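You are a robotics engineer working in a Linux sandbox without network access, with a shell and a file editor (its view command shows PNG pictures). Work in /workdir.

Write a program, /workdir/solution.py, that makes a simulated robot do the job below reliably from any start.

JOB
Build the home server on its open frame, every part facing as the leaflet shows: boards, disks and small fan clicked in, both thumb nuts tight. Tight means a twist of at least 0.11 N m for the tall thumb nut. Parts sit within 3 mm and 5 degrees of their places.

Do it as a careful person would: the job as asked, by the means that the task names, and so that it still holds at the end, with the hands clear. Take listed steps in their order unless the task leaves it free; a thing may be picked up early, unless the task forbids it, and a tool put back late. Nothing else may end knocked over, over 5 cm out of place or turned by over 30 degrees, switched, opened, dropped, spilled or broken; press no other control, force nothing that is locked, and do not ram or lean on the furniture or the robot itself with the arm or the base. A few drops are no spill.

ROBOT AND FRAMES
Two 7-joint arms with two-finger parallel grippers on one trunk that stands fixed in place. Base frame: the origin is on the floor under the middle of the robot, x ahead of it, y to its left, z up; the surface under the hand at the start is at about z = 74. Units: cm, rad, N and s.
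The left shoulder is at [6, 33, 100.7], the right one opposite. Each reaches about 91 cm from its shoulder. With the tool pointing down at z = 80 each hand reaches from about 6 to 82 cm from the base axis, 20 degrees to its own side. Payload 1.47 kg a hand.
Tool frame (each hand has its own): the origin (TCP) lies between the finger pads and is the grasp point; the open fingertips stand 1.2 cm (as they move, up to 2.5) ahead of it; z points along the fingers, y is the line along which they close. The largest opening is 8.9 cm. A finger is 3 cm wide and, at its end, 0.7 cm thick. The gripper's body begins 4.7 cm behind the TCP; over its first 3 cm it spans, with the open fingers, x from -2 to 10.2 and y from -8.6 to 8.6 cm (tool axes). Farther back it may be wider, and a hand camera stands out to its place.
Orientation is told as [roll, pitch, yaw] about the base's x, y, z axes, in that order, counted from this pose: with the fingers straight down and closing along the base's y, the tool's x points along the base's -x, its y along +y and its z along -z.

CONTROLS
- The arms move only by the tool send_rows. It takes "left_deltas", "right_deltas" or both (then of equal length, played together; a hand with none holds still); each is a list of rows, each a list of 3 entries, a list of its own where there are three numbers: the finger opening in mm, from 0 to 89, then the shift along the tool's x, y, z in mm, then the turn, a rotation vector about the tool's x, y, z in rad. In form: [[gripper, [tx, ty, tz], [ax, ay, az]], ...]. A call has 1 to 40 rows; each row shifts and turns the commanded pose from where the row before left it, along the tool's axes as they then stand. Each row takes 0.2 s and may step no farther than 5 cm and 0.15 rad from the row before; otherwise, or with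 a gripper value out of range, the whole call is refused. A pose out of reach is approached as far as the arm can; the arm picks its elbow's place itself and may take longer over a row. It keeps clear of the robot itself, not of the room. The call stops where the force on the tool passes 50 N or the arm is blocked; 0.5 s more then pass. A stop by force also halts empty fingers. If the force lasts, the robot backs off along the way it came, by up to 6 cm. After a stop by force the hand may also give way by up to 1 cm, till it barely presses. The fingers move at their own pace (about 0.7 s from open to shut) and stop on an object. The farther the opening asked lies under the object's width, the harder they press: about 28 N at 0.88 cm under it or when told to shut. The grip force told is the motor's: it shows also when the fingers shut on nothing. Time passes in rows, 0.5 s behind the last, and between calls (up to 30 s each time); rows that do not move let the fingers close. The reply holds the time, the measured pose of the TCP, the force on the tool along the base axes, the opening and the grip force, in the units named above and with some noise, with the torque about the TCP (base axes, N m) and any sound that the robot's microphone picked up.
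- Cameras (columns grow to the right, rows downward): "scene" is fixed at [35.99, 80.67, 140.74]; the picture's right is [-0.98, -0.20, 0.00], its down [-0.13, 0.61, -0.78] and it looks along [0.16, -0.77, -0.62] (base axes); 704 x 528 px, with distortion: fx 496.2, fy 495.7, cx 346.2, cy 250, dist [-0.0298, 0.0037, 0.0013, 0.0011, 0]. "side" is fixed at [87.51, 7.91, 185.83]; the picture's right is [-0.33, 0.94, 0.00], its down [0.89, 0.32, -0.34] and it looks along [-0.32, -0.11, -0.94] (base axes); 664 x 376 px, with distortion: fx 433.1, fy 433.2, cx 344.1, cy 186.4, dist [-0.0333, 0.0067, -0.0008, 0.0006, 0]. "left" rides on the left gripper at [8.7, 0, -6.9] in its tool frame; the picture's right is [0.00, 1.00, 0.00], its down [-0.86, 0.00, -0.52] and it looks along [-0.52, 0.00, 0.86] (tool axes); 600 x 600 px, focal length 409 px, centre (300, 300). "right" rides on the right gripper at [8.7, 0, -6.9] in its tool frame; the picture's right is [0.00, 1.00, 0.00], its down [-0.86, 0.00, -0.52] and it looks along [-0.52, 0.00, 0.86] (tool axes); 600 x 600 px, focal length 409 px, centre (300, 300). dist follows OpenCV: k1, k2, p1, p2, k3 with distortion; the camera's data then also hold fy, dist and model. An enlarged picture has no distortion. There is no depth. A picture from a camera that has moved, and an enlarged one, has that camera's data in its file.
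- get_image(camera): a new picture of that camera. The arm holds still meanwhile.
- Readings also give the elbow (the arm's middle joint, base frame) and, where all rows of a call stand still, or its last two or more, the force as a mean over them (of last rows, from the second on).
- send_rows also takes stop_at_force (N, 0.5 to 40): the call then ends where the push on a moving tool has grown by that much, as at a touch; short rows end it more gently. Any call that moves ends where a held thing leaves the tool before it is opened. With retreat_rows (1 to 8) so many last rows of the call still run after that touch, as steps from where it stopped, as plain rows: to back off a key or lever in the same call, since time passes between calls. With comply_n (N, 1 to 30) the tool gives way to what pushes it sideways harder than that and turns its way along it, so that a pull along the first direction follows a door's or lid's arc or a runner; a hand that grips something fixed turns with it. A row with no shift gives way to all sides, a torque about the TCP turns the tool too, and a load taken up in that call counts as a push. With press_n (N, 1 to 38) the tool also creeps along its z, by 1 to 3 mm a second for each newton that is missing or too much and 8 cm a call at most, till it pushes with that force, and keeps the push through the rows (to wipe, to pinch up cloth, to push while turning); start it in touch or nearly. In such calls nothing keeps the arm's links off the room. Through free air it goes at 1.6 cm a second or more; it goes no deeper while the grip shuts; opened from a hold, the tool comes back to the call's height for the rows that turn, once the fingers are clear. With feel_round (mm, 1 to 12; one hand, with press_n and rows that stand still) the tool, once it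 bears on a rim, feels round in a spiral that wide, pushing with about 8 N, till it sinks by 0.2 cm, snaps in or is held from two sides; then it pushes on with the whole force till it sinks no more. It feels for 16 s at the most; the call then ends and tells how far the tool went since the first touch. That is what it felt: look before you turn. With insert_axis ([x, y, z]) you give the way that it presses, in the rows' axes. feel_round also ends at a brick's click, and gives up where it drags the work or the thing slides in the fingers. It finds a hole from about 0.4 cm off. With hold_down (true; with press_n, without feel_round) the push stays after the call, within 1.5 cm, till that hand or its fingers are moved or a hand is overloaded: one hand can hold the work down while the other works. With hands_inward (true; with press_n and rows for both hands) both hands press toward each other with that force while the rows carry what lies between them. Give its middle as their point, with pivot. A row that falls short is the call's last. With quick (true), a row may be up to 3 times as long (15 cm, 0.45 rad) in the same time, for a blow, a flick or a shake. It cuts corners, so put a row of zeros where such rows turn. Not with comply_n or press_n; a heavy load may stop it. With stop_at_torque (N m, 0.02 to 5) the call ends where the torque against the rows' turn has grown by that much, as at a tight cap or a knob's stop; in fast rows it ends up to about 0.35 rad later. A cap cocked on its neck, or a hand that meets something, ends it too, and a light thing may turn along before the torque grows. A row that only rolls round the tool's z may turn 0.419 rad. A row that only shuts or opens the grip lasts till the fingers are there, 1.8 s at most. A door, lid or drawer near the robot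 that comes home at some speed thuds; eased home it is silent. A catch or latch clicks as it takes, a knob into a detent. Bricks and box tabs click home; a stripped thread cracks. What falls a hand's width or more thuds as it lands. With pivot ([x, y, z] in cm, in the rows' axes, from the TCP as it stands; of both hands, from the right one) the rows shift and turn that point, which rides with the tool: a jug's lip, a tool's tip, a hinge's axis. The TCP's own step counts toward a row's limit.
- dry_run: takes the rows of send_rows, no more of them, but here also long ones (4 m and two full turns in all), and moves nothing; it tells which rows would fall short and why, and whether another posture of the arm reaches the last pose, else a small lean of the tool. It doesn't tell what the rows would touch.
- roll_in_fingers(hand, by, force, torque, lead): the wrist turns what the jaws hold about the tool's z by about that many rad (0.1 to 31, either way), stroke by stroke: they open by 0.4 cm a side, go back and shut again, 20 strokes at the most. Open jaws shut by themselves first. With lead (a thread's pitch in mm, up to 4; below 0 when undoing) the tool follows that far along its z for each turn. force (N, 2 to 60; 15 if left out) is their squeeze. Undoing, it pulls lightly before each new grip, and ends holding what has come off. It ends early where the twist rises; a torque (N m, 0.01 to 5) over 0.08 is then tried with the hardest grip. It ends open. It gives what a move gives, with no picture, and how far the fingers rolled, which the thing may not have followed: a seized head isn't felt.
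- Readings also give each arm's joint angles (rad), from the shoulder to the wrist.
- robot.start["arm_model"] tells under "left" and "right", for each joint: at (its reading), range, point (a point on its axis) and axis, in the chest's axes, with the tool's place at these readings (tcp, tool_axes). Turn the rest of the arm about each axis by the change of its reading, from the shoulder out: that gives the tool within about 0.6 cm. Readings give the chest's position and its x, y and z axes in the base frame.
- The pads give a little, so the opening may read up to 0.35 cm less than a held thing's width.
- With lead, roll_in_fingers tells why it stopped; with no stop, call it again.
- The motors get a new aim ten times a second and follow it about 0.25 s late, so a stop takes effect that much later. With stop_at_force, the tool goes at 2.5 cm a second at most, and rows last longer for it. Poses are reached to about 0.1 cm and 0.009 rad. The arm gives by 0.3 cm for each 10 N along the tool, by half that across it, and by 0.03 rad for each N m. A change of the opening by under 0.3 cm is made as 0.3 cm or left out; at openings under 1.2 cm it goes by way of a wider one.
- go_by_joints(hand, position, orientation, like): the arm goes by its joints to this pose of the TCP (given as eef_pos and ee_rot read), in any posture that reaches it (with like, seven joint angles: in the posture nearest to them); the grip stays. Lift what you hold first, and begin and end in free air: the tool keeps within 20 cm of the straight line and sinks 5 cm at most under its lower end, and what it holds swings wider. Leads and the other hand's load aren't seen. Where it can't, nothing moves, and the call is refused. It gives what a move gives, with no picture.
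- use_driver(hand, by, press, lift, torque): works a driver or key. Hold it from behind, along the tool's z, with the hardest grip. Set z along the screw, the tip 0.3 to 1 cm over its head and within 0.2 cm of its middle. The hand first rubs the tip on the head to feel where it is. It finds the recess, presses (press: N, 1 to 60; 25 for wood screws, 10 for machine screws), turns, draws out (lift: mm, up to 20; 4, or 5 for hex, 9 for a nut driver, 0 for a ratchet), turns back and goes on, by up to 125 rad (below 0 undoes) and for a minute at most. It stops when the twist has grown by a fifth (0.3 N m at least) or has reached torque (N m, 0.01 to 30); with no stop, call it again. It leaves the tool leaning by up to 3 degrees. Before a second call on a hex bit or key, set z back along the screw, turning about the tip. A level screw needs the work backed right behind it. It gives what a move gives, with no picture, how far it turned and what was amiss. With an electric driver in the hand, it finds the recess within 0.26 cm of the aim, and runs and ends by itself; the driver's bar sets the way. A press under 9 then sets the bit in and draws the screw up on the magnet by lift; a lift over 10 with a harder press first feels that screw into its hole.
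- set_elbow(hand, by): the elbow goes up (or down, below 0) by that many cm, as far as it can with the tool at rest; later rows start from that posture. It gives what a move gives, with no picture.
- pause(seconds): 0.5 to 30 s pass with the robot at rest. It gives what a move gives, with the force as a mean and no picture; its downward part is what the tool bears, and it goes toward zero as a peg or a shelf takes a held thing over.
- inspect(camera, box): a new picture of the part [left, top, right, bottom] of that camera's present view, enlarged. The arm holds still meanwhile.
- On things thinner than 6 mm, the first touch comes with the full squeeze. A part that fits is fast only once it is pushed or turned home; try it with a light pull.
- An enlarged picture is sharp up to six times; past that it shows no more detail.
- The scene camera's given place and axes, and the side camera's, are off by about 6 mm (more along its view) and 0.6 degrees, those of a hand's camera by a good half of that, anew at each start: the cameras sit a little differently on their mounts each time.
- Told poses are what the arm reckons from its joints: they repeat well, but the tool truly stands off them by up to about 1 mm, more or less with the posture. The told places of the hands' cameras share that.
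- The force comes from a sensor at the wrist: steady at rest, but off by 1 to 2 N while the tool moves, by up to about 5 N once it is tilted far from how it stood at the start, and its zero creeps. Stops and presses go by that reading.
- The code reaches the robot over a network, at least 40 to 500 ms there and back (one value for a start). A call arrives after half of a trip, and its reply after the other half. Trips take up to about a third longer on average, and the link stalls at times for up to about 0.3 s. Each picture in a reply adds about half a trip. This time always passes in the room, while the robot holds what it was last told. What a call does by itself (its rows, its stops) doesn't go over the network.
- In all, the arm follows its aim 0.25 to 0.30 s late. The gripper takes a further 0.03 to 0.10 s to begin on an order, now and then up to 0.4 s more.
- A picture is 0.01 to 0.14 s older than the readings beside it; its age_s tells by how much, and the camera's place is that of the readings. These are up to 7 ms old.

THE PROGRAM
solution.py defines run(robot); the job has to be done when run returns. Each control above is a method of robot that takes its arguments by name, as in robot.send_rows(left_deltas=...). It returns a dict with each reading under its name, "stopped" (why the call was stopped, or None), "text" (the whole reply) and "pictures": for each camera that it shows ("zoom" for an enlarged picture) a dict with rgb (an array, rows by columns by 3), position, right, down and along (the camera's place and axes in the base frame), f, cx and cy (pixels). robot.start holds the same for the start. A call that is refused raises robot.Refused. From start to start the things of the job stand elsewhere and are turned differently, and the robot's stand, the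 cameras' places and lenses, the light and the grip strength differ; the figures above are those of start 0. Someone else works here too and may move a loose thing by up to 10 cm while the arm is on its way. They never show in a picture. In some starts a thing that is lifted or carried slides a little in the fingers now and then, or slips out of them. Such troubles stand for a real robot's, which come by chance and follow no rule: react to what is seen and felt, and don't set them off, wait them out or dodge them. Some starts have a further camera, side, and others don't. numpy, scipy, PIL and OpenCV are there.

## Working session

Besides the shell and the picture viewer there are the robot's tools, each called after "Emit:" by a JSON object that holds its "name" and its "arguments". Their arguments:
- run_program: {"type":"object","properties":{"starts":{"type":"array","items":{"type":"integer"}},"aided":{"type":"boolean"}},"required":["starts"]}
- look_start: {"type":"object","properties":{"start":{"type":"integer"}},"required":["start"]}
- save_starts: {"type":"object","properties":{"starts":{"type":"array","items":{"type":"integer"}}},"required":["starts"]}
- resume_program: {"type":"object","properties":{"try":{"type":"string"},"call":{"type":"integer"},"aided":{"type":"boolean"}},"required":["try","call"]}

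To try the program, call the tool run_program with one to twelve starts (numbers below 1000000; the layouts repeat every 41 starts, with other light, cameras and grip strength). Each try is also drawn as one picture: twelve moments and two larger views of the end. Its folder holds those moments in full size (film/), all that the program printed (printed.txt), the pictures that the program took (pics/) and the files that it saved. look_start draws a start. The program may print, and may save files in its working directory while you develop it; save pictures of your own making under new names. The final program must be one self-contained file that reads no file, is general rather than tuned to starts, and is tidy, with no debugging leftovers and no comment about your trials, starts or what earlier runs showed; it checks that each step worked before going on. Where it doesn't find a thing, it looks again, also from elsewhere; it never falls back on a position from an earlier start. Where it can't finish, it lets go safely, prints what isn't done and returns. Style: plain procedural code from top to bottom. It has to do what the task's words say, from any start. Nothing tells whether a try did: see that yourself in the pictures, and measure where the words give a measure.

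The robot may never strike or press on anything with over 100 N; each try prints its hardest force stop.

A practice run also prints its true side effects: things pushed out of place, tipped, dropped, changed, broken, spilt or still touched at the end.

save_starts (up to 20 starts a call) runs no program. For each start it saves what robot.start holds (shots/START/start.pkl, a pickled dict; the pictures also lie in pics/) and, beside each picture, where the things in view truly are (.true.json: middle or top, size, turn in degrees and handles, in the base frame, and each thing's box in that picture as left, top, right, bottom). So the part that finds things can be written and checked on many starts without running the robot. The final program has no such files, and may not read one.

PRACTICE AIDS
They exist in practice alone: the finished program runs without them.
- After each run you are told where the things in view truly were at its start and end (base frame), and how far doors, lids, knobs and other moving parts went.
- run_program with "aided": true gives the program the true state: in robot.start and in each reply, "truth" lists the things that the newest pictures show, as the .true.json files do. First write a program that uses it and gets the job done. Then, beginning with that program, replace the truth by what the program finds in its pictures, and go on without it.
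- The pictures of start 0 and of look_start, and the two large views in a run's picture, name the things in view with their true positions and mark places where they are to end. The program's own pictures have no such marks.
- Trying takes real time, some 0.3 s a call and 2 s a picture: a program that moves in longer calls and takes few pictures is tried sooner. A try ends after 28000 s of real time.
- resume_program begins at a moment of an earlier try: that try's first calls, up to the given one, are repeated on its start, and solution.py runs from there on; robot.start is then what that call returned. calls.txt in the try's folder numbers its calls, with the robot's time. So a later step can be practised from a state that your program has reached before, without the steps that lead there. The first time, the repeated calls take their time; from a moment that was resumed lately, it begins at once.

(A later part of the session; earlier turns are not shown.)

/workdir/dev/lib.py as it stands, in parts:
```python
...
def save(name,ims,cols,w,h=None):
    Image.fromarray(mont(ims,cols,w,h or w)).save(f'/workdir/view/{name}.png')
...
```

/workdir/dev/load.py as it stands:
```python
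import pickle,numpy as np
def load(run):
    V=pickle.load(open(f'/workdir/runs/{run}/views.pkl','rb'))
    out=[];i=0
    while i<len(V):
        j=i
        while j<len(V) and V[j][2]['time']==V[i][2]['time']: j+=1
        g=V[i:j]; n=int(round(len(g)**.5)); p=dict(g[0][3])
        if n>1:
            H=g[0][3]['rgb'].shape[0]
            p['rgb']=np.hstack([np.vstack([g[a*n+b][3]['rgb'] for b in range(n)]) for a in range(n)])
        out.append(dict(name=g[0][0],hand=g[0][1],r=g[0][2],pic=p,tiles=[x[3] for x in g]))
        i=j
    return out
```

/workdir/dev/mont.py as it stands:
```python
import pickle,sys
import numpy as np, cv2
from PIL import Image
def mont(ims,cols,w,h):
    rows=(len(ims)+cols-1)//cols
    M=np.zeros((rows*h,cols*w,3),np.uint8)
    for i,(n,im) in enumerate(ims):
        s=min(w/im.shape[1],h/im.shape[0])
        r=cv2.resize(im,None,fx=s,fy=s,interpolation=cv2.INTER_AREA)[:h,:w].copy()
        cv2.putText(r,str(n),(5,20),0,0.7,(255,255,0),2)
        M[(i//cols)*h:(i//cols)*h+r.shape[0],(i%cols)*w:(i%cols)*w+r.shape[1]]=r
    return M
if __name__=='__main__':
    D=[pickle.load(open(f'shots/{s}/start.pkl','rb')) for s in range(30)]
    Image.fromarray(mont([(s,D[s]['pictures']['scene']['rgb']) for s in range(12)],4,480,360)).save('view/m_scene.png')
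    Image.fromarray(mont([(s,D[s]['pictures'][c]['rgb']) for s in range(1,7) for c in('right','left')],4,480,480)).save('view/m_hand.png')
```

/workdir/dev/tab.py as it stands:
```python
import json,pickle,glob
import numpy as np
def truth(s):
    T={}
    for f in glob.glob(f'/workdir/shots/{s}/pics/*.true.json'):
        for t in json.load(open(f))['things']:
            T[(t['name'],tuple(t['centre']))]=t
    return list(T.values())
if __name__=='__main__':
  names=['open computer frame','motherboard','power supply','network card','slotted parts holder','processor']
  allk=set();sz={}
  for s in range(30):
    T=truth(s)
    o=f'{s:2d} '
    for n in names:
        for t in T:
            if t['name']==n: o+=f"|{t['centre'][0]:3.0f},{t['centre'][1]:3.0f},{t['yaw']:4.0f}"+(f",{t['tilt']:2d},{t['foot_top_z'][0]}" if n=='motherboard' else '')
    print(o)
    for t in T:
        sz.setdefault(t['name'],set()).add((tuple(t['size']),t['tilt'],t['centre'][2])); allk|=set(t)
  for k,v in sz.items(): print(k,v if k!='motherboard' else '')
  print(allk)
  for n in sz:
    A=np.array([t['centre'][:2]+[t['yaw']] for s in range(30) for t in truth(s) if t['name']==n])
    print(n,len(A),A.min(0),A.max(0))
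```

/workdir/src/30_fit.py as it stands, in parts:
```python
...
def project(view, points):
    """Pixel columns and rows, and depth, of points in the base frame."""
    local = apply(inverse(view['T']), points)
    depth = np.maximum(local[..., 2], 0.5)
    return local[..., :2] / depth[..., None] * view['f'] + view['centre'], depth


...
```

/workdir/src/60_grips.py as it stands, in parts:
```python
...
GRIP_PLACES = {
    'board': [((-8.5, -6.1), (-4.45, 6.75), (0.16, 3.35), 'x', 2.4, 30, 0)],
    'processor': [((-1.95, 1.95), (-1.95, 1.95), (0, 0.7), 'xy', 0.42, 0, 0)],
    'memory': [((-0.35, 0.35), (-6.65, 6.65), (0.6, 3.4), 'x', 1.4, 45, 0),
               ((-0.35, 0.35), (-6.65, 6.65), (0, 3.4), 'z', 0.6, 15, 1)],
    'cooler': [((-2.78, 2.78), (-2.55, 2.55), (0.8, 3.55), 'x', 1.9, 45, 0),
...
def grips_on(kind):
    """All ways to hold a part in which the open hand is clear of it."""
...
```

```bash
cd /workdir && cat src/30_fit.py src/55_looking.py src/35_search.py
```

```text
# ---------------------------------------------------------------- fitting a shape to a picture's edges

def project(view, points):
    """Pixel columns and rows, and depth, of points in the base frame."""
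    local = apply(inverse(view['T']), points)
    depth = np.maximum(local[..., 2], 0.5)
    return local[..., :2] / depth[..., None] * view['f'] + view['centre'], depth


def slab_hits(origin, rays, low, high):
    """Where rays enter and leave boxes, for each axis."""
    safe = np.where(np.abs(rays) < 1e-9, 1e-9, rays)[:, None]
    a, b = (low - origin) / safe, (high - origin) / safe
    return np.minimum(a, b), np.maximum(a, b)


def cast(origin, rays, things):
    """Distance, material and owner (index, -1 for the table) of what each ray meets first."""
    distance = np.where(rays[:, 2] < -1e-3, (TABLE - origin[2]) / np.minimum(rays[:, 2], -1e-3), 1e3)
    material = np.where(distance < 200, 0, UNKNOWN)
    owner = np.full(len(rays), -1)
    for index, item in enumerate(things):
        form, start = item['shape'], apply(inverse(item['T']), origin)
        local = rays @ item['T'][:3, :3]
        enter, leave = slab_hits(start, local, form['middle'] - form['half'], form['middle'] + form['half'])
        near = np.flatnonzero(enter.max(2)[:, 0] < leave.min(2)[:, 0])
        if not len(near):
            continue
        local = local[near]
        enter, leave = slab_hits(start, local, form['low'], form['high'])
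        enter, leave = enter.max(2), leave.min(2)
        for k in np.flatnonzero(form['round']):
            offset = start[:2] - (form['low'][k, :2] + form['high'][k, :2]) / 2
            radius = (form['high'][k, 0] - form['low'][k, 0]) / 2
            square = np.maximum(np.sum(local[:, :2] ** 2, 1), 1e-9)
            closest = -(local[:, :2] @ offset) / square
            chord = closest ** 2 - (offset @ offset - radius ** 2) / square
            chord = np.where(chord > 0, np.sqrt(np.abs(chord)), -1.0)
            enter[:, k] = np.maximum(enter[:, k], closest - chord)
            leave[:, k] = np.minimum(leave[:, k], closest + chord)
        enter = np.where((enter < leave) & (enter > 1.5), enter, np.inf)
        first = enter.argmin(1)
        reach = enter[np.arange(len(near)), first]
        nearer = reach < distance[near]
        near = near[nearer]
        distance[near], material[near], owner[near] = reach[nearer], form['material'][first[nearer]], index
    return distance, material, owner


def outline(view, item, others):
    """The points of a thing where the picture should show a change of colour."""
    T, samples, eye = item['T'], item['shape']['edges'], view['T'][:3, 3]
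    rays = unit(samples[:, :3] - apply(inverse(T), eye))
    first, second = np.sum(rays * samples[:, 6:9], 1), np.sum(rays * samples[:, 9:12], 1)
    keep = (first * second <= 0) & (np.abs(np.sum(rays * samples[:, 3:6], 1)) < 0.97)
    samples, rays = samples[keep], rays[keep]
    out = unit(np.cross(samples[:, 3:6], rays))
    out *= np.where(np.sum(out * (samples[:, 6:9] + samples[:, 9:12]), 1) < 0, -1, 1)[:, None]
    points, out = apply(T, samples[:, :3] + samples[:, 12:13] * out), out @ T[:3, :3].T
    pixels, depth = project(view, points)
    keep = np.all((pixels > 6) & (pixels < np.array(view['log'].shape[1::-1]) - 6), 1) & (depth > 2)
    samples, points, out, pixels, depth = samples[keep], points[keep], out[keep], pixels[keep], depth[keep]
    beside = out * (np.maximum(1.5 * depth / view['f'], 0.05) + 0.45 * samples[:, 12] * samples[:, 6:9].any(1))[:, None]
    things = [item] + without(others, item) + view['hands']
    inner = cast(eye, unit(points - beside - eye), things)
    outer = cast(eye, unit(points + beside - eye), things)
    distance, own = np.linalg.norm(points - eye, axis=1), item['shape']['material'][samples[:, 13].astype(int)]
    keep = ((inner[2] == 0) & (inner[1] == own) & (inner[0] > distance - 1.0) & (outer[1] != own)
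            & (outer[0] > distance - 0.5) & (outer[1] != UNKNOWN))
    ray = unit(points - eye)
    across = (project(view, points + 0.01 * out)[0] - pixels) / 0.01
    tangent = unit(project(view, points + 0.01 * np.cross(out, ray))[0] - pixels)
    normal = tangent[:, ::-1] * [1, -1]
    scale = np.sum(across * normal, 1)
    found = dict(points=points, out=out, pixels=pixels, normal=normal * np.sign(scale)[:, None], scale=np.abs(scale),
                 inside=own, outside=outer[1], samples=samples)
    return {key: value[keep] for key, value in found.items()}


def opponent(log_colour):
    """Two colour differences, and brightness at a low weight, as shading changes it most."""
    red, green, blue = np.moveaxis(log_colour, -1, 0)
    return np.stack([(red - green) * 0.71, (red + green - 2 * blue) * 0.41, (red + green + blue) * 0.17], -1)


def find_edges(view, line, reach):
    """Offsets (cm, outward) and strengths of the fitting colour changes near each outline point."""
    step = np.maximum(reach * line['scale'] / 12, 0.7)
    blur = float(np.round(0.6 * np.median(step), 1))
    image = cv2.GaussianBlur(view['log'], (0, 0), blur) if blur > 0.5 else view['log']
    offsets = np.arange(-14, 15) * step[:, None]
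    profile = 0
    for aside in (-2, -1, 0, 1, 2):
        base = line['pixels'] - 0.5 + aside * np.minimum(step, 1.5)[:, None] * line['normal'][:, ::-1] * [1, -1]
        where = (base[:, None] + offsets[..., None] * line['normal'][:, None]).astype(np.float32)
        profile = profile + cv2.remap(image, where, None, cv2.INTER_LINEAR, borderMode=cv2.BORDER_REPLICATE) / 5
    change = opponent(profile[:, :-2] - profile[:, 2:])
    expected = unit(COLOURS[line['inside']] - COLOURS[line['outside']])
    size = np.linalg.norm(change, axis=2)
    agreement = np.sum(change * expected[:, None], 2) / np.maximum(size, 1e-6)
    shiny = (line['inside'] >= METAL) | (line['outside'] >= METAL)
    gate = np.where(shiny[:, None], 0.8, np.clip((agreement - 0.1) / 0.6, 0, 1))
    level = np.linalg.norm(np.exp(profile[:, :-2] / 2) - np.exp(profile[:, 2:] / 2), axis=2)
    before, peak, after = level[:, :-2], level[:, 1:-1], level[:, 2:]
    between = np.clip((before - after) / np.minimum(2 * (before - 2 * peak + after), -1e-6), -0.5, 0.5)
    strength = (size * gate)[:, 1:-1] * (peak >= before) * (peak > after)
    strength = strength ** 2 / (strength ** 2 + (0.03 + 0.4 * strength.max(1, keepdims=True)) ** 2)
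    return (offsets[:, 2:-2] + between * step[:, None]) / line['scale'][:, None], strength ** 2


def pose_change(step, about):
    """The small motion (shift, rotation vector) in the axes of the pose 'about', as a base-frame pose."""
    return about @ pose(step[:3], turn(*step[3:])[:3, :3]) @ inverse(about)


def motion_rows(line, about):
    """How each outline point moves outward under a small motion in the axes of 'about'."""
    lever = np.cross(line['points'] - about[:3, 3], line['out'])
    return np.hstack([line['out'] @ about[:3, :3], lever @ about[:3, :3]])


def solve_edges(rows, offsets, strengths, grain, reach, spread, so_far):
    """The motion that brings most outline points onto edges, held back by what is known already."""
    step, prior = np.zeros(rows.shape[1]), 1 / np.square(spread)
    for width in reach * np.array([0.6, 0.45, 0.35, 0.25, 0.2, 0.15]):
        width = np.hypot(width, grain)
        weights = strengths * np.exp(-0.5 * ((offsets - (rows @ step)[:, None]) / width[:, None]) ** 2)
        weights /= (weights.sum(1, keepdims=True) + 0.05) * 6 * width[:, None] ** 2
        information = (rows.T * weights.sum(1)) @ rows + np.diag(prior)
        step = np.linalg.solve(information, rows.T @ (weights * offsets).sum(1) - prior * so_far)
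    return step


def fit(item, views, others, spread, about=None, reaches=(0.8, 0.4, 0.2, 0.12, 0.1)):
    """Moves a thing, with all that is mounted on it, onto its edges in the pictures. 'spread' is the doubt
    about its pose along and about the axes of 'about'. Returns the share of its outline that was found."""
    about = pose(middle_of(item)) if about is None else about
    so_far, group = np.zeros(6), group_of(item)
    others = without(others, *group) + group
    for reach in reaches:
        lines = [(view, outline(view, each, others)) for view in views for each in group]
        lines = [(view, line) for view, line in lines if len(line['points']) >= 4]
        item['seen'] = sum(len(line['points']) for _, line in lines)
        if item['seen'] < 12:
            return 0.0
        offsets, strengths = [np.vstack(part) for part in zip(*[find_edges(view, line, reach) for view, line in lines])]
        rows = np.vstack([motion_rows(line, about) for _, line in lines])
        grain = np.concatenate([0.6 / line['scale'] + 0.008 for _, line in lines])
        step = solve_edges(rows, offsets, strengths, grain, reach, spread, so_far)
        so_far += step
        put_at(item, pose_change(step, about) @ item['T'])
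    close = np.abs(offsets - (rows @ step)[:, None]) < 2 * grain[:, None] + 0.02
    return float(np.mean((strengths * close).max(1) > 0.12))



# ---------------------------------------------------------------- looking with the hand cameras

PICTURE_SIZE = 600
CAMERA_SLANT = 0.543


def camera_pose(told):
    axes = Rotation.from_matrix(np.column_stack([told['right'], told['down'], told['along']]))
    return pose(told['position'], axes.as_matrix())


def make_view(job, told, hand):
    """A picture with its camera's pose, and the hands that may hide parts of it."""
    tool_is_at(job, hand, camera_pose(told) @ inverse(job[hand]['camera']))
    hands = [hand_as_thing(job, each, 0.3) for each in HANDS]
    return dict(T=camera_pose(told) @ job[hand]['mount'], f=told['f'], centre=np.array([told['cx'], told['cy']]),
                hand=hand, hands=hands, rgb=told['rgb'], log=np.log(told['rgb'].astype(np.float32) + 8))


def picture(job, hand, points=None, border=1.5):
    """A hand camera's picture, enlarged to show these points with a border (cm) round them."""
    if points is None:
        return make_view(job, hear(job, job['robot'].get_image(camera=hand))['pictures'][hand], hand)
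    lens = dict(job[hand]['lens'], T=tool(job, hand) @ job[hand]['camera'] @ job[hand]['mount'])
    pixels, depth = project(lens, points)
    rim = (border * lens['f'] / depth)[:, None]
    low, high = np.clip([(pixels - rim).min(0), (pixels + rim).max(0)], 0, PICTURE_SIZE)
    size = int(np.clip((high - low).max(), 110, PICTURE_SIZE))
    left, top = np.clip((low + high - size) / 2, 0, PICTURE_SIZE - size).astype(int).tolist()
    reply = hear(job, job['robot'].inspect(camera=hand, box=[left, top, left + size, top + size]))
    return make_view(job, reply['pictures']['zoom'], hand)


def aimed(job, hand, target, distance, heading, slant):
    """The tool pose whose camera looks at the target, slanting from the vertical toward the heading."""
    T = turn(0, 0, heading) @ turn(0, CAMERA_SLANT - slant, 0) @ pose(axes=TOOL_DOWN)
    return pose(target - apply(T @ job[hand]['camera'], [0, 0, distance])) @ T


def vantages(job, hand, target, distance):
    """Headings from which a hand can look at the target, with the tool pose for each."""
    found = {}
    for slant in (0.55, 0.3, 0.8, 0.05):
        headings = [heading for heading in range(0, 360, 30) if heading not in found]
        poses = [aimed(job, hand, target, distance, np.radians(heading), slant) for heading in headings]
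        if poses:
            joints, reached = postures(job[hand]['model'], poses)
            reached &= (joints[:, 3] > 0.8) & (room_for(job, hand, poses, obstacles(job, hand)) > 2.5)
            found.update({heading: T for heading, T, good in zip(headings, poses, reached) if good})
    return found


def calibrate(job, hand, item, views):
    """Finds how the camera really sits on a hand, from its pictures of one thing taken from all round."""
    about, so_far = pose(middle_of(item)), np.zeros(12)
    spread = [0.35] * 3 + [0.007] * 3 + [1.5, 1.5, 1e-4, 1e-5, 1e-5, 0.1]
    for reach in (1.6, 1.2, 0.9, 0.6, 0.4, 0.3, 0.2, 0.2):
        lines = [(view, outline(view, item, job['things'])) for view in views]
        lines = [(view, line) for view, line in lines if len(line['points']) >= 4]
        offsets, strengths = [np.vstack(part) for part in zip(*[find_edges(view, line, reach) for view, line in lines])]
        rows = np.vstack([np.hstack([-motion_rows(line, view['T']), motion_rows(line, about)]) for view, line in lines])
        grain = np.concatenate([0.6 / line['scale'] + 0.008 for _, line in lines])
        step = solve_edges(rows, offsets, strengths, grain, reach, spread, so_far)
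        so_far += step
        item['T'] = pose_change(step[6:], about) @ item['T']
        change = pose_change(step[:6], np.eye(4))
        job[hand]['mount'] = job[hand]['mount'] @ change
        for view in views:
            view['T'] = view['T'] @ change


# ---------------------------------------------------------------- searching pictures for a thing

CELL = 0.3
SHRINK = 2


def rays_through(view, pixels):
    return unit(np.c_[(pixels - view['centre']) / view['f'], np.ones(len(pixels))]) @ view['T'][:3, :3].T


def study(view, things):
    """Adds to a wide view how much each pixel looks like each material, and what known things explain."""
    size = len(view['log']) // SHRINK
    colour = opponent(cv2.resize(view['log'], (size, size), interpolation=cv2.INTER_AREA))
    table = TABLE_LOOK
    for width in ([0.12, 0.16, 0.4], [0.06, 0.08, 0.3]):
        similar = colour[np.all(np.abs(colour - table) < width, 2)]
        table = np.median(similar, 0) if len(similar) > 300 else table
    away = (colour[:, :, None] - table.astype(np.float32) - COLOURS) / COLOUR_SPREADS
    view['likeness'] = np.exp(-0.25 * np.sum(away ** 2, 3) ** 1.3).transpose(2, 0, 1).copy()
    view['likeness'][MATERIALS.index('paper')] = 1 - view['likeness'][0]
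    view['depth'], view['explained'] = np.full((size, size), 300, np.float32), np.zeros((size, size), np.float32)
    for item in view['hands'] + things:
        explain(view, item)


def pixels_of(view, item):
    """Rows, columns, depths and materials of the pixels that would show a thing."""
    pixels = project(view, apply(item['T'], corners(item['shape'])))[0] / SHRINK
    (left, top), (right, bottom) = np.clip([pixels.min(0), pixels.max(0) + 1], 0, len(view['depth'])).astype(int)
    rows, columns = np.mgrid[top:bottom, left:right].reshape(2, -1)
    depth, material, owner = cast(view['T'][:3, 3], rays_through(view, (np.c_[columns, rows] + 0.5) * SHRINK),
                                  group_of(item))
    shown = (owner >= 0) & (depth < view['depth'][rows, columns] + 0.3)
    return rows[shown], columns[shown], depth[shown], material[shown]


def explain(view, item):
    rows, columns, depth, material = pixels_of(view, item)
    view['depth'][rows, columns] = depth
    for index in set(material) - {UNKNOWN}:
        mask = np.zeros_like(view['depth'])
        mask[rows[material == index], columns[material == index]] = 1
        fitting = cv2.dilate(mask, np.ones((5, 5))) * np.minimum(2 * view['likeness'][index], 1)
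        view['explained'] = np.maximum(view['explained'], cv2.dilate(fitting, np.ones((3, 3))))


def evidence(views, area, height, material):
    """A map of how much the views speak for this material (None: for nothing new) at this height."""
    points = np.float32(np.dstack(np.meshgrid(*area, [height], indexing='ij')))
    total, count, free = 0, 0.4, 0
    for view in views:
        local = cv2.transform(points, inverse(view['T'])[:3])
        where = (local[..., :2] * (view['f'] / np.maximum(local[..., 2:], 1)) + np.float32(view['centre'])) / SHRINK - 0.5
        depth, explained, likeness = [cv2.remap(layer, where, None, cv2.INTER_LINEAR) for layer in
                                      (view['depth'], view['explained'], view['likeness'][material or 0])]
        seen = depth > np.sqrt(np.einsum('ijk,ijk->ij', local, local)) - 1.0
        total, count = total + seen * (1 - 0.9 * explained) * likeness, count + seen * (1 - 0.6 * explained)
        free = np.maximum(free, np.where(seen, np.maximum(likeness, explained), 0.3))
    return np.float32(free if material is None else total / count)


def stencil(item):
    """A thing seen from straight above, as weighted masks for each height and material and for its rim."""
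    reach = int(np.linalg.norm(apply(item['T'], corners(item['shape']))[:, :2], axis=1).max() / CELL) + 5
    cells = np.mgrid[-reach:reach + 1, -reach:reach + 1].reshape(2, -1).T * CELL
    eye = np.array([0, 0, 5000.0])
    depth, material, owner = [part.reshape(2 * reach + 1, -1) for part in
                              cast(eye, unit(np.c_[cells, np.full(len(cells), TABLE)] - eye), group_of(item))]
    inside = owner >= 0
    tops = np.where(inside, eye[2] - depth, 0).astype(np.float32)
    spacing = 1.5
    rim = (cv2.dilate(inside.astype(np.uint8), np.ones((7, 7))) > cv2.dilate(inside.astype(np.uint8), np.ones((3, 3))))
    groups = [(int(index), inside & (material == index), tops) for index in set(material[inside]) - {UNKNOWN}]
    shares = np.array([mask.sum() ** 0.3 for _, mask, _ in groups])
    groups.append((None, rim, cv2.dilate(tops, np.ones((7, 7)))))
    layers = []
    for (index, mask, heights), share in zip(groups, [*0.65 * shares / shares.sum(), 0.35]):
        levels = np.round((heights - tops.max()) / spacing)
        for level in set(levels[mask]):
            part = mask & (levels == level)
            layers.append((heights[part].mean(), index, np.float32(part * share / mask.sum())))
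    return layers


def guesses(views, area, item, rest, count, yaws=None):
    """The likeliest poses of a thing that rests like this, found by turning and sliding its stencil."""
    layers = stencil(copy_at(item, rest))
    maps = [evidence(views, area, height, material) for height, material, _ in layers]
    size = len(layers[0][2])
    if yaws is None:
        yaws = np.arange(0, 360 // SYMMETRY.get(item['kind'], 1) if rest[2, 2] > 0.99 else 360, 6 if size > 60 else 10)
    scores = []
    for yaw in yaws:
        spin = cv2.getRotationMatrix2D((size // 2, size // 2), float(yaw), 1)
        scores.append(sum(cv2.filter2D(each, -1, cv2.warpAffine(mask, spin, (size, size)), borderType=cv2.BORDER_CONSTANT)
                          for each, (_, _, mask) in zip(maps, layers)))
    scores, found = np.array(scores), []
    for _ in range(count):
        index, row, column = np.unravel_index(scores.argmax(), scores.shape)
        found.append((scores.max(), shift(area[0][row], area[1][column], 0) @ turn(0, 0, np.radians(yaws[index])) @ rest))
        alike = np.abs(wrapped(np.radians(yaws - yaws[index]))) < 0.6
        scores[alike, max(row - 6, 0):row + 7, max(column - 6, 0):column + 7] = 0
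    return found


def agreement(item, views):
    """How well the colours that a thing would show at its pose agree with the views (0 to 1)."""
    sums, counts = np.zeros(len(MATERIALS)), np.zeros(len(MATERIALS))
    for view in views:
        rows, columns, _, material = pixels_of(view, item)
        likeness = view['likeness'][material, rows, columns] * (1 - 0.7 * view['explained'][rows, columns])
        sums += np.bincount(material, likeness, len(MATERIALS))
        counts += np.bincount(material, minlength=len(MATERIALS))
    sums, counts = sums[:UNKNOWN], counts[:UNKNOWN]
    return float(np.sum(sums / (counts + 3) * counts ** 0.3) / max(np.sum(counts ** 0.3), 1))


def resting(kind, R=None, level=TABLE):
    """The pose of a thing that is turned by R and rests on this level, with its middle over the origin."""
    T = np.eye(4) if R is None else R
    points = apply(T, corners(SHAPES[kind]))
    return shift(*-apply(T, SHAPES[kind]['middle'])[:2], level - points[:, 2].min()) @ T


def best_match(item, poses, views, things, spread):
    """The score (0 to 1) and the pose of the best fit of a thing, beginning from each of these rough poses."""
    found = [(0.0, item['T'])]
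    for T in poses:
        twin = copy_at(item, T)
        share = fit(twin, views, things, spread, reaches=(1.6, 1.0, 0.6, 0.4) if spread[2] > 0.3 else (0.8, 0.5, 0.35))
        if clearance(item['shape'], twin['T'], [each for each in things if each['kind'] == item['kind']])[0] > -0.25:
            found.append((np.sqrt(share * agreement(twin, views)), twin['T']))
    return max(found, key=lambda each: each[0])
```

```bash
cd /workdir && sed -n '/TROUBLE/,$p' runs/014_start10/log.txt | grep -v "found" | cut -c1-160 | head -20; ls runs/014_start10/w*; cat > dev/w1.py <<'EOF'
from lib import *
def wload(run,n):
    d=pickle.load(open(f'/workdir/runs/{run}/w{n:03d}.pkl','rb'))
    for v in d['views']:
        v['rgb']=cv2.imdecode(v.pop('png'),1); v['log']=np.log(v['rgb'].astype(np.float32)+8)
    d['job']['grips']={k:grips_on(k) for k in GRIP_PLACES}
    return d['job'],d['views'],d['suspect']
def crops(views,p,r=6,out='a',cols=5):
    ims=[]
    for i,v in enumerate(views):
        px,d=project(v,np.array(p,float)); s=int(r*v['f']/d)
        if np.all(px>0) and np.all(px<600):
            im=np.pad(v['rgb'],((300,300),(300,300),(0,0))); x,y=px.astype(int)+300
            ims.append((str(i),cv2.resize(im[y-s:y+s,x-s:x+s],(360,360),interpolation=cv2.INTER_CUBIC)))
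    save(out,ims,cols,360)
if __name__=='__main__':
    job,views,suspect=wload(sys.argv[1],int(sys.argv[2])); crops(views,eval(sys.argv[3]),8)
EOF
cd dev; python3 w1.py 014_start10 $(ls ../runs/014_start10/w* | sed -n 2p | sed 's/.*\/w//;s/.pkl//') "(65.5,13.2,77.9)"
```

```text
94 199 TROUBLE processor the processor slipped out of the fingers
129 249 MISSED processor 0.25 14 [76.83 19.42 76.15] yaw -173.7 tilt 0.0 False
129 249 TROUBLE processor the processor is not to be seen
165 334 MISSED processor 0.27 14 [76.96 19.3  75.36] yaw 7.4 tilt 0.0 False
165 334 TROUBLE processor the processor is not to be seen
197 413 MISSED processor 0.28 14 [76.79 19.28 76.15] yaw 94.5 tilt 0.0 False
197 413 TROUBLE processor the processor is not to be seen
225 488 MISSED processor 0.28 14 [77.05 19.21 75.36] yaw 7.3 tilt 0.0 False
225 488 TROUBLE processor the processor is not to be seen
249 556 MISSED power supply 0.0 1 [ 91.93 -31.3   78.08] yaw -171.9 tilt 0.0 False
249 556 MISSED power supply 0.14 3 [75.67  7.06 78.08] yaw -174.5 tilt 0.0 False
249 556 plan processor 4.6 ('right', array([ 0.,  0., -1.]), array([0.  , 0.  , 2.68]), 3.9, array([49.3, 14.1, 74. ]))
252 589 see processor 0.34 67 5 [ 53.91 -26.69  80.36] yaw 174.4 tilt 0.0 moved (0.33 -0.06 0.00 | -0.0 -0.0 -0.3)
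252 589 TROUBLE processor the processor is not where it was
252 589 STOPPED the processor could not be fitted
runs/014_start10/w050.pkl
runs/014_start10/w129.pkl
runs/014_start10/w165.pkl
runs/014_start10/w197.pkl
runs/014_start10/w225.pkl
runs/014_start10/w249.pkl
```

View /workdir/view/a.png

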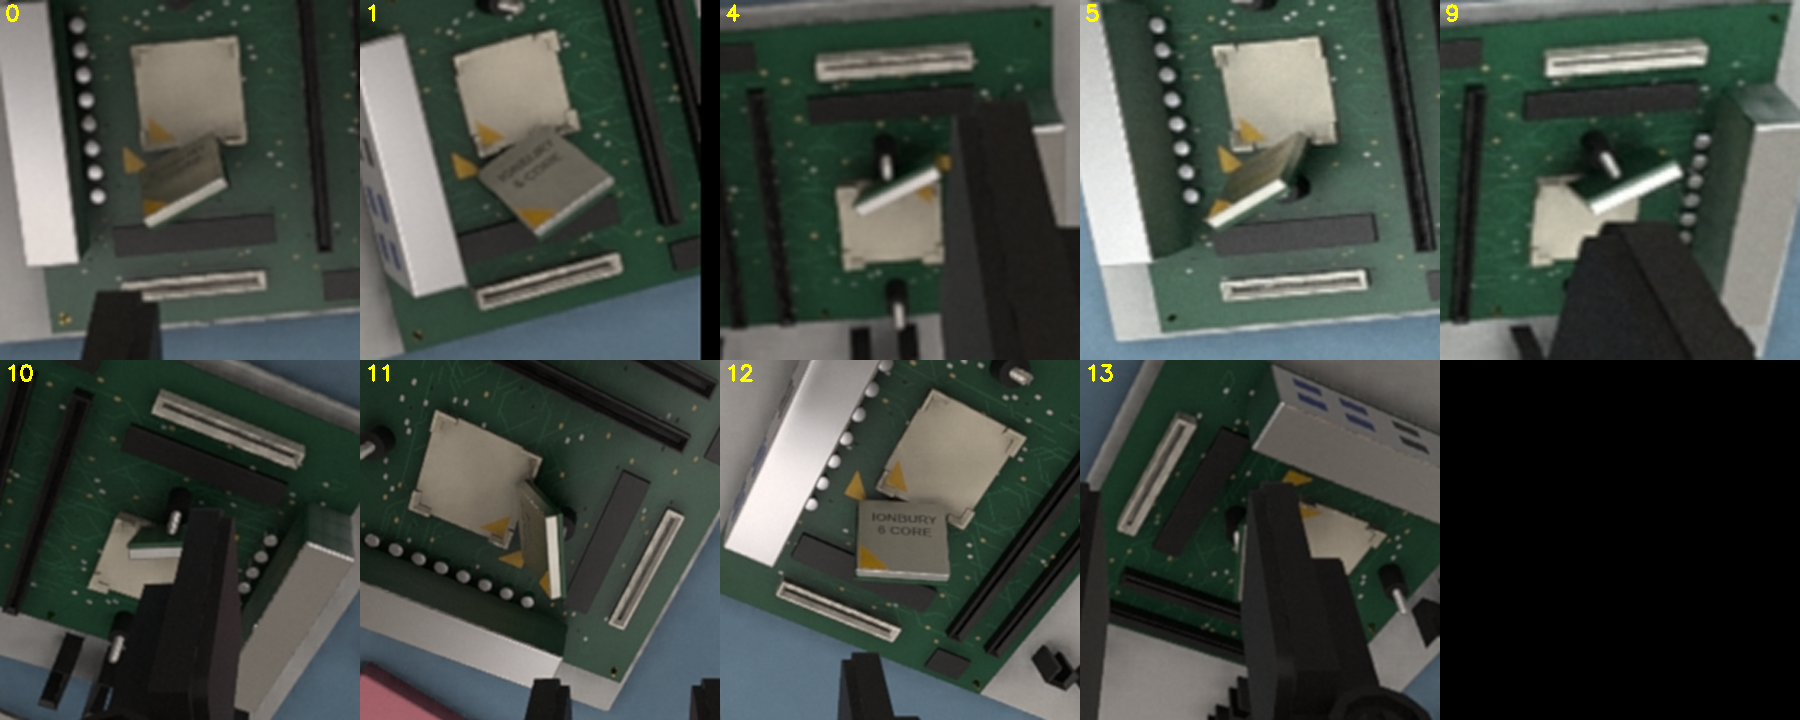

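```bash
cd /workdir && f(){ grep -v "found\|CHECKPOINT" runs/014_start$1/log.txt | awk -v a=$2 -v b=$3 '$1>=a && $1<=b' | sed 's/array//g' | cut -c1-190; }; f 4 660 672; sed -n '666,670p' runs/014_start4/calls.log | cut -c1-190; echo; f 26 0 9999 | grep -A5 "plan power" | head -8;  echo; f 2 170 256 | grep -v server; echo; f 20 50 110 | grep -v server
```

```text
660 1747 pressed 22 (0.03 0.04 -0.05 | -0.3 -0.7 -0.2) [-6.   4.3 20.2] 1
661 1749 plan power supply 14.0 ('right', ([ 0.5 ,  0.  , -0.87]), ([-0.56,  3.  ,  6.82]), 5.8, ([65.14,  0.62, 74.8 ]))
664 1758 see power supply 0.96 92 1 [ 87.64 -16.71  78.08] yaw 13.2 tilt 0.3 moved (-0.06 0.03 0.00 | -0.0 0.3 -0.1)
669 1769 grip power supply 5.773502691896257 4.89
670 1772 TROUBLE power supply the power supply slipped out of the fingers
666 1764.7 send_rows right {'right_deltas': 18, 'stop_at_force': 6} [86.39, -14.03, 80.77] [-0.3, -0.5, 0.3] [0.05, -0.02, 0.02] 6.68 None | right joints allow a turn about the tool's z of: 
667 1765.8 send_rows right {'right_deltas': 1, 'stop_at_force': 8} [86.37, -13.88, 80.81] [-0.4, -0.5, -0.1] [0.06, -0.06, 0.02] 6.72 None | right joints allow a turn about the tool's z of: 
668 1766.9 send_rows right {'right_deltas': 1, 'stop_at_force': 8} [86.45, -13.9, 80.85] [-0.2, 0.0, 0.2] [0.0, -0.02, -0.01] 6.72 None | right joints allow a turn about the tool's z of: [1.
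669 1768.8 send_rows right {'right_deltas': 1} [86.53, -13.95, 81.71] [-2.7, -0.9, 7.3] [0.02, 0.24, -0.11] 4.89 None | right joints allow a turn about the tool's z of: [1.571, -4.887] / sto
670 1772.4 send_rows right {'right_deltas': 11} [86.44, -13.89, 87.87] [-0.2, -0.1, 0.1] [0.0, -0.03, -0.01] 2.44 stopped in row 11 (right hand): the held thing left the tool; the commanded 

414 982 plan power supply 7.3 ('right', ([ 0.41,  0.  , -0.91]), ([-0.5 ,  0.  ,  7.28]), 5.3, ([58.9 , -6.44, 74.8 ]))
416 986 see power supply 0.88 43 1 [ 84.01 -16.12  78.08] yaw 8.9 tilt 0.2 moved (-0.12 -0.03 0.00 | 0.0 0.2 0.0)
420 994 grip power supply 5.269002484641259 4.8
425 1002 in hand power supply 0.24 104 (0.03 0.01 0.01 | -0.0 0.3 0.5) 4.05
425 1002   SLID? 0.88 88 (0.00 0.06 -0.63 | 0.1 0.0 -0.1)
425 1002 server 0.92 200 (0.01 0.02 0.00 | 0.0 0.0 -0.1)

172 364 grip cooler 5.56 5.61
173 364 in hand cooler 0.85 88 (-0.10 -0.01 -0.05 | 0.0 -0.4 -0.0) 5.61
178 373 in hand cooler 0.79 70 (-0.01 0.00 -0.01 | -0.0 -0.1 0.0) 5.61
180 375 in hand cooler 0.95 84 (0.16 0.01 -0.06 | -0.0 -0.5 -0.0) 5.61
183 382 touch (-0.00 0.05 0.86 | 0.1 -0.1 0.2) [ 0.2 -0.5 -1.5] 0
184 383 pushed (-0.09 -0.06 0.87 | 0.1 0.0 0.2) [-2.5  0.8  7.3] 0
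186 386 in hand cooler 0.65 95 (0.21 -0.11 0.03 | -0.0 0.0 0.4) 5.61
188 388 in hand cooler 0.86 105 (-0.01 -0.02 0.00 | -0.0 -0.1 0.3) 5.61
191 392 touch (0.00 0.03 2.21 | 0.0 -0.1 -0.0) [-1.6 -0.1  2.2] 0
192 397 felt (0.10 -0.40 0.90 | -4.3 0.1 0.3) [-0.8  0.3 -1. ] 0
193 399 pushed (0.10 -0.48 0.81 | -4.1 0.2 0.2) [-2.4  1.6  8. ] 0
195 402 in hand cooler 0.65 96 (0.08 -0.01 0.04 | 0.0 0.3 -0.1) 5.61
197 404 in hand cooler 0.81 105 (0.02 0.01 0.05 | 0.0 0.5 -0.1) 5.61
200 410 touch (-0.05 -0.01 2.06 | 0.1 0.3 0.2) [-0.5 -0.3 -0.2] 0
201 417 felt (0.07 -0.31 0.60 | 1.1 -0.1 -0.2) [-0.3 -0.1 -1.3] 0
202 419 pushed (0.04 -0.41 0.58 | 1.0 -0.0 -0.3) [-2.3  1.9  8.5] 0
203 421 TROUBLE cooler the cooler does not go into its place
207 427 in hand cooler 0.75 111 (-0.27 0.05 0.04 | -0.1 -0.2 0.1) 5.61
209 431 down cooler (-0.01 -0.01 0.54 | 0.1 0.2 -0.2) [-0.4  0.  -2.1]
246 491 plan cooler 0.1 ('left', ([ 0., -0., -1.]), ([0.  , 0.  , 3.82]), 5.6, ([66.56,  0.84, 76.76]))
249 526 see cooler 0.92 214 1 [48.43 27.42 75.78] yaw 81.9 tilt 0.4 moved (-0.09 0.03 0.01 | -0.1 -0.4 0.1)
252 533 grip cooler 5.56 5.61
253 533 in hand cooler 0.81 88 (-0.06 -0.02 -0.04 | 0.0 -0.3 -0.0) 5.61
254 536 TROUBLE cooler the cooler slipped out of the fingers

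53 91 mount left [ 0.14  0.1  -0.6 ] [ 0.11  4.24 -2.  ] [61.03 -0.58 75.7 ] yaw 93.7 tilt 0.0
53 91 plan board 0.7 ('left', ([-0.  , -0.26, -0.97]), ([-7.3 ,  0.08,  4.59]), 2.4, ([63.55, -5.43, 75.6 ]))
56 126 see board 0.87 490 1 [57.81 46.1  76.42] yaw -110.0 tilt 4.7 moved (-0.02 0.01 -0.06 | -0.5 0.2 -0.1)
61 134 grip board 2.4000000000000004 2.4
62 134 in hand board 0.8 229 (0.01 -0.02 -0.00 | 0.2 0.0 -0.1) 2.4
69 144 in hand board 0.9 227 (-0.00 0.01 0.00 | 0.1 0.1 -0.0) 2.4
71 146 in hand board 0.93 228 (-0.01 0.01 0.02 | 0.1 -0.0 0.0) 2.4
74 151 touch (0.04 -0.09 0.21 | -0.2 0.0 0.1) [-0.2  0.1 -1.5] 0
75 152 pushed (0.01 -0.11 0.21 | -0.2 -0.1 0.1) [-0.1  0.6  5.8] 0
85 170 tip (0.06 -0.05 2.11 | 0.1 -0.1 -0.1) [-1.9  0.6  1.6] [ 0.02 -0.26 -0.97]
85 170 TROUBLE board the board does not sit as it should
```

```bash
cd /workdir && f(){ grep -v "found\|CHECKPOINT" runs/014_start$1/log.txt | awk -v a=$2 -v b=$3 '$1>=a && $1<=b' | sed 's/array//g' | cut -c1-190; }; f 8 375 940 | grep "plan\|see\|down\|TROUBLE" | head -42; grep "found card" runs/014_start8/log.txt | head -3; python3 -c "
import sys; sys.path.insert(0,'dev')
from tab import truth
for s in range(30):
    t={x['name']:x for x in truth(s)}
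    c=t.get('network card'); p=t.get('power supply')
    print(s, c and (c['centre'],c['yaw'],c['tilt']), '|', p and (p['centre'][:2],p['yaw']))
"
```

```text
375 999 plan card 6.5 ('right', ([ 0., -1.,  0.]), ([-2.4 ,  1.74,  2.8 ]), 5.6, ([42.59, -0.12, 74.9 ]))
379 1009 see card 0.95 284 1 [ 50.94 -25.37  75.36] yaw -113.4 tilt 81.3 moved (0.17 0.06 0.07 | 1.0 -0.5 1.1)
390 1030 down card (0.08 -0.03 0.12 | -0.1 -0.3 -0.1) [ 0.5  0.2 -0.7]
392 1033 plan card 6.3 ('left', ([ 0.26, -0.97,  0.  ]), ([-1.24,  2.08,  2.8 ]), 5.6, ([42.59, -0.12, 74.9 ]))
398 1044 see card 0.94 203 1 [44.27 -3.11 74.9 ] yaw 30.0 tilt 89.6 moved (-0.01 -0.08 -0.02 | -0.2 0.1 0.1)
407 1061 down card (0.03 -0.07 -0.01 | -0.1 -0.4 0.1) [0.4 0.4 0.6]
409 1065 plan card 6.3 ('left', ([ 0.26, -0.97,  0.  ]), ([-1.24,  2.08,  2.8 ]), 5.6, ([42.59, -0.12, 74.9 ]))
411 1068 see card 0.91 279 1 [44.19 -3.08 74.91] yaw 30.3 tilt 89.6 moved (-0.05 -0.02 -0.02 | -0.3 0.3 0.2)
422 1086 down card (0.07 -0.07 0.04 | -0.0 0.0 -0.2) [-0.3  0.9  0.7]
424 1089 plan card 6.3 ('left', ([ 0.26, -0.97,  0.  ]), ([-1.24,  2.08,  2.8 ]), 5.6, ([42.59, -0.12, 74.9 ]))
426 1092 see card 0.91 279 1 [44.2  -3.1  74.89] yaw 29.8 tilt 89.8 moved (-0.06 -0.03 -0.02 | -0.4 0.3 -0.0)
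437 1110 down card (0.08 -0.06 -0.01 | -0.1 -0.0 -0.0) [-0.3  0.5  0.4]
439 1114 plan card 6.3 ('left', ([ 0.26, -0.97,  0.  ]), ([-1.24,  2.08,  2.8 ]), 5.6, ([42.59, -0.12, 74.9 ]))
441 1117 see card 0.94 279 1 [44.24 -3.04 74.9 ] yaw 29.9 tilt 89.7 moved (-0.03 0.03 -0.02 | -0.4 0.3 -0.0)
452 1135 down card (0.06 -0.14 -0.01 | -0.2 -0.0 -0.2) [-0.4  0.8  0.6]
454 1138 TROUBLE card the card cannot be brought to its place
488 1187 plan card 6.3 ('left', ([ 0.26, -0.97,  0.  ]), ([-1.24,  2.08,  2.8 ]), 5.6, ([34.17,  1.09, 74.9 ]))
493 1226 see card 0.9 276 1 [44.2  -3.15 74.7 ] yaw 30.0 tilt 90.1 moved (0.03 0.06 0.00 | 0.1 0.0 0.1)
502 1242 down card (0.05 0.06 -0.10 | -0.0 -0.1 0.0) [0.3 0.5 0.4]
504 1246 plan card 6.0 ('left', ([-0., -1.,  0.]), ([0.  , 1.74, 2.8 ]), 5.6, ([34.17,  1.09, 74.9 ]))
508 1255 see card 0.7 297 1 [36.98 -0.63 74.89] yaw 60.2 tilt 89.6 moved (-0.08 -0.10 -0.03 | -0.8 0.1 0.2)
519 1273 down card (0.05 -0.06 0.13 | 0.2 -0.0 0.2) [0.5 0.5 0.9]
521 1277 plan card 6.0 ('left', ([-0., -1.,  0.]), ([0.  , 1.74, 2.8 ]), 5.6, ([34.17,  1.09, 74.9 ]))
523 1280 see card 0.74 297 1 [37.   -0.7  74.88] yaw 60.6 tilt 89.9 moved (-0.07 -0.07 -0.03 | -0.6 0.1 0.4)
534 1297 down card (0.04 -0.01 0.05 | 0.3 -0.2 0.1) [0.2 0.7 0.6]
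536 1301 plan card 6.0 ('left', ([-0., -1.,  0.]), ([0.  , 1.74, 2.8 ]), 5.6, ([34.17,  1.09, 74.9 ]))
538 1304 see card 0.72 297 1 [36.97 -0.68 74.89] yaw 60.0 tilt 89.8 moved (-0.07 -0.07 -0.03 | -0.6 0.1 -0.0)
549 1322 down card (0.01 -0.01 0.07 | -0.0 -0.3 0.2) [-0.1  0.5  1. ]
551 1325 plan card 6.0 ('left', ([-0., -1.,  0.]), ([0.  , 1.74, 2.8 ]), 5.6, ([34.17,  1.09, 74.9 ]))
553 1329 see card 0.7 297 1 [36.97 -0.64 74.9 ] yaw 60.3 tilt 89.5 moved (-0.05 -0.04 -0.03 | -0.7 0.1 0.1)
564 1347 down card (0.00 -0.10 0.05 | -0.3 -0.1 0.1) [-0.1  0.6  0.8]
566 1350 TROUBLE card the card cannot be brought to its place
601 1411 plan card 6.0 ('left', ([-0., -1.,  0.]), ([0.  , 1.74, 2.8 ]), 5.6, ([41.37, -1.31, 74.9 ]))
606 1449 see card 0.86 297 1 [37.01 -0.62 74.7 ] yaw 60.0 tilt 90.0 moved (0.01 0.06 -0.00 | -0.5 0.3 0.4)
616 1467 down card (0.04 -0.08 0.02 | 0.2 -0.1 -0.1) [-0.2  1.   0.8]
618 1471 plan card 11.6 ('right', ([-0.5 , -0.87, -0.  ]), ([-1.05,  2.25,  2.8 ]), 5.6, ([36.25, 11.86, 78.6 ]))
625 1483 see card 0.85 263 1 [44.24 -3.01 74.89] yaw 59.9 tilt 89.9 moved (0.01 0.07 -0.01 | -0.9 0.3 -0.0)
635 1501 TROUBLE card the right arm did not get through (None)
642 1513 down card (-0.03 0.04 0.02 | -0.1 -0.0 -0.1) [ 0.6  0.4 -2.2]
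676 1572 plan card 6.0 ('left', ([-0., -1.,  0.]), ([0.  , 1.74, 2.8 ]), 5.6, ([34.17,  1.09, 74.9 ]))
680 1610 see card 0.86 297 1 [44.19 -3.09 74.7 ] yaw 59.8 tilt 90.0 moved (0.02 0.02 -0.00 | -0.6 0.3 0.1)
690 1628 down card (-0.01 -0.02 0.02 | 0.1 -0.0 -0.2) [0.2 0.5 1.3]
50 103 found card 0.64 8 [ 50.79 -25.37  75.33] yaw -114.4 tilt 81.6 True
164 330 found card 0.61 1 [ 50.79 -25.36  75.29] yaw -114.4 tilt 81.3 True
488 1187 found card 0.74 18 [44.17 -3.21 74.7 ] yaw 29.9 tilt 90.0 False
0 ([54.8, -55.8, 74.7], -150.0, 90) | ([78.6, -30.5], -126.0)
1 ([71.1, -39.3, 74.7], 137.0, 90) | ([68.2, -13.3], -95.0)
2 ([72.0, -54.5, 74.7], 107.0, 90) | ([76.8, -31.2], -90.0)
3 ([51.4, -39.2, 74.7], -175.0, 90) | ([71.2, 3.8], 28.0)
4 ([48.8, 5.7, 74.7], 96.0, 90) | ([87.7, -16.7], 13.0)
5 ([56.2, -40.0, 74.7], 70.0, 90) | ([72.0, -7.9], 163.0)
6 ([39.0, -38.1, 74.7], 173.0, 90) | ([59.0, -12.0], -100.0)
7 ([54.8, -18.6, 74.7], 58.0, 90) | ([70.1, -5.7], -152.0)
8 ([51.0, -25.3, 75.2], -114.0, 82) | ([42.3, 12.5], 178.0)
9 ([71.9, -30.7, 74.7], 40.0, 90) | ([67.7, -21.3], -90.0)
10 ([76.2, -14.2, 74.7], 179.0, 90) | ([91.8, -31.3], -172.0)
11 ([34.8, 2.5, 74.7], -62.0, 90) | ([77.2, -9.0], -86.0)
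12 ([46.4, -39.8, 74.7], 55.0, 90) | ([77.5, -6.7], 6.0)
13 ([48.6, -33.1, 77.9], 13.0, 5) | ([74.2, -23.2], 79.0)
14 ([68.9, -37.1, 74.7], -103.0, 90) | ([75.0, -13.7], 79.0)
15 ([69.8, -38.5, 74.7], 21.0, 90) | ([84.2, -13.9], -125.0)
16 ([84.7, -40.0, 74.7], 121.0, 90) | ([72.7, -24.4], -97.0)
17 ([41.9, -52.7, 74.7], 144.0, 90) | ([64.1, -29.6], -90.0)
18 ([72.6, -36.5, 74.7], 16.0, 90) | ([91.5, -13.5], -79.0)
19 ([42.7, 2.5, 74.7], -45.0, 90) | ([66.2, -40.1], 66.0)
20 ([41.4, -33.7, 77.9], -7.0, 1) | ([65.3, -46.9], -80.0)
21 ([41.7, -43.5, 74.7], 50.0, 90) | ([65.0, -20.0], -81.0)
22 ([65.7, -6.5, 74.7], -109.0, 90) | ([81.8, 3.4], 142.0)
23 ([73.2, -34.9, 74.7], 98.0, 90) | ([83.1, -5.6], 133.0)
24 ([26.4, -37.3, 74.7], -96.0, 90) | ([76.8, -10.8], -159.0)
25 ([29.7, -6.9, 74.7], 11.0, 90) | ([70.6, -20.2], 146.0)
26 ([56.2, -40.1, 74.7], 5.0, 90) | ([84.1, -16.2], 9.0)
27 ([74.2, -34.8, 74.7], -78.0, 90) | ([75.6, -16.2], -99.0)
28 ([42.2, -23.2, 77.9], -12.0, 1) | ([63.4, -13.6], -107.0)
29 ([73.7, -28.5, 74.7], 164.0, 90) | ([74.5, -16.9], 92.0)
```

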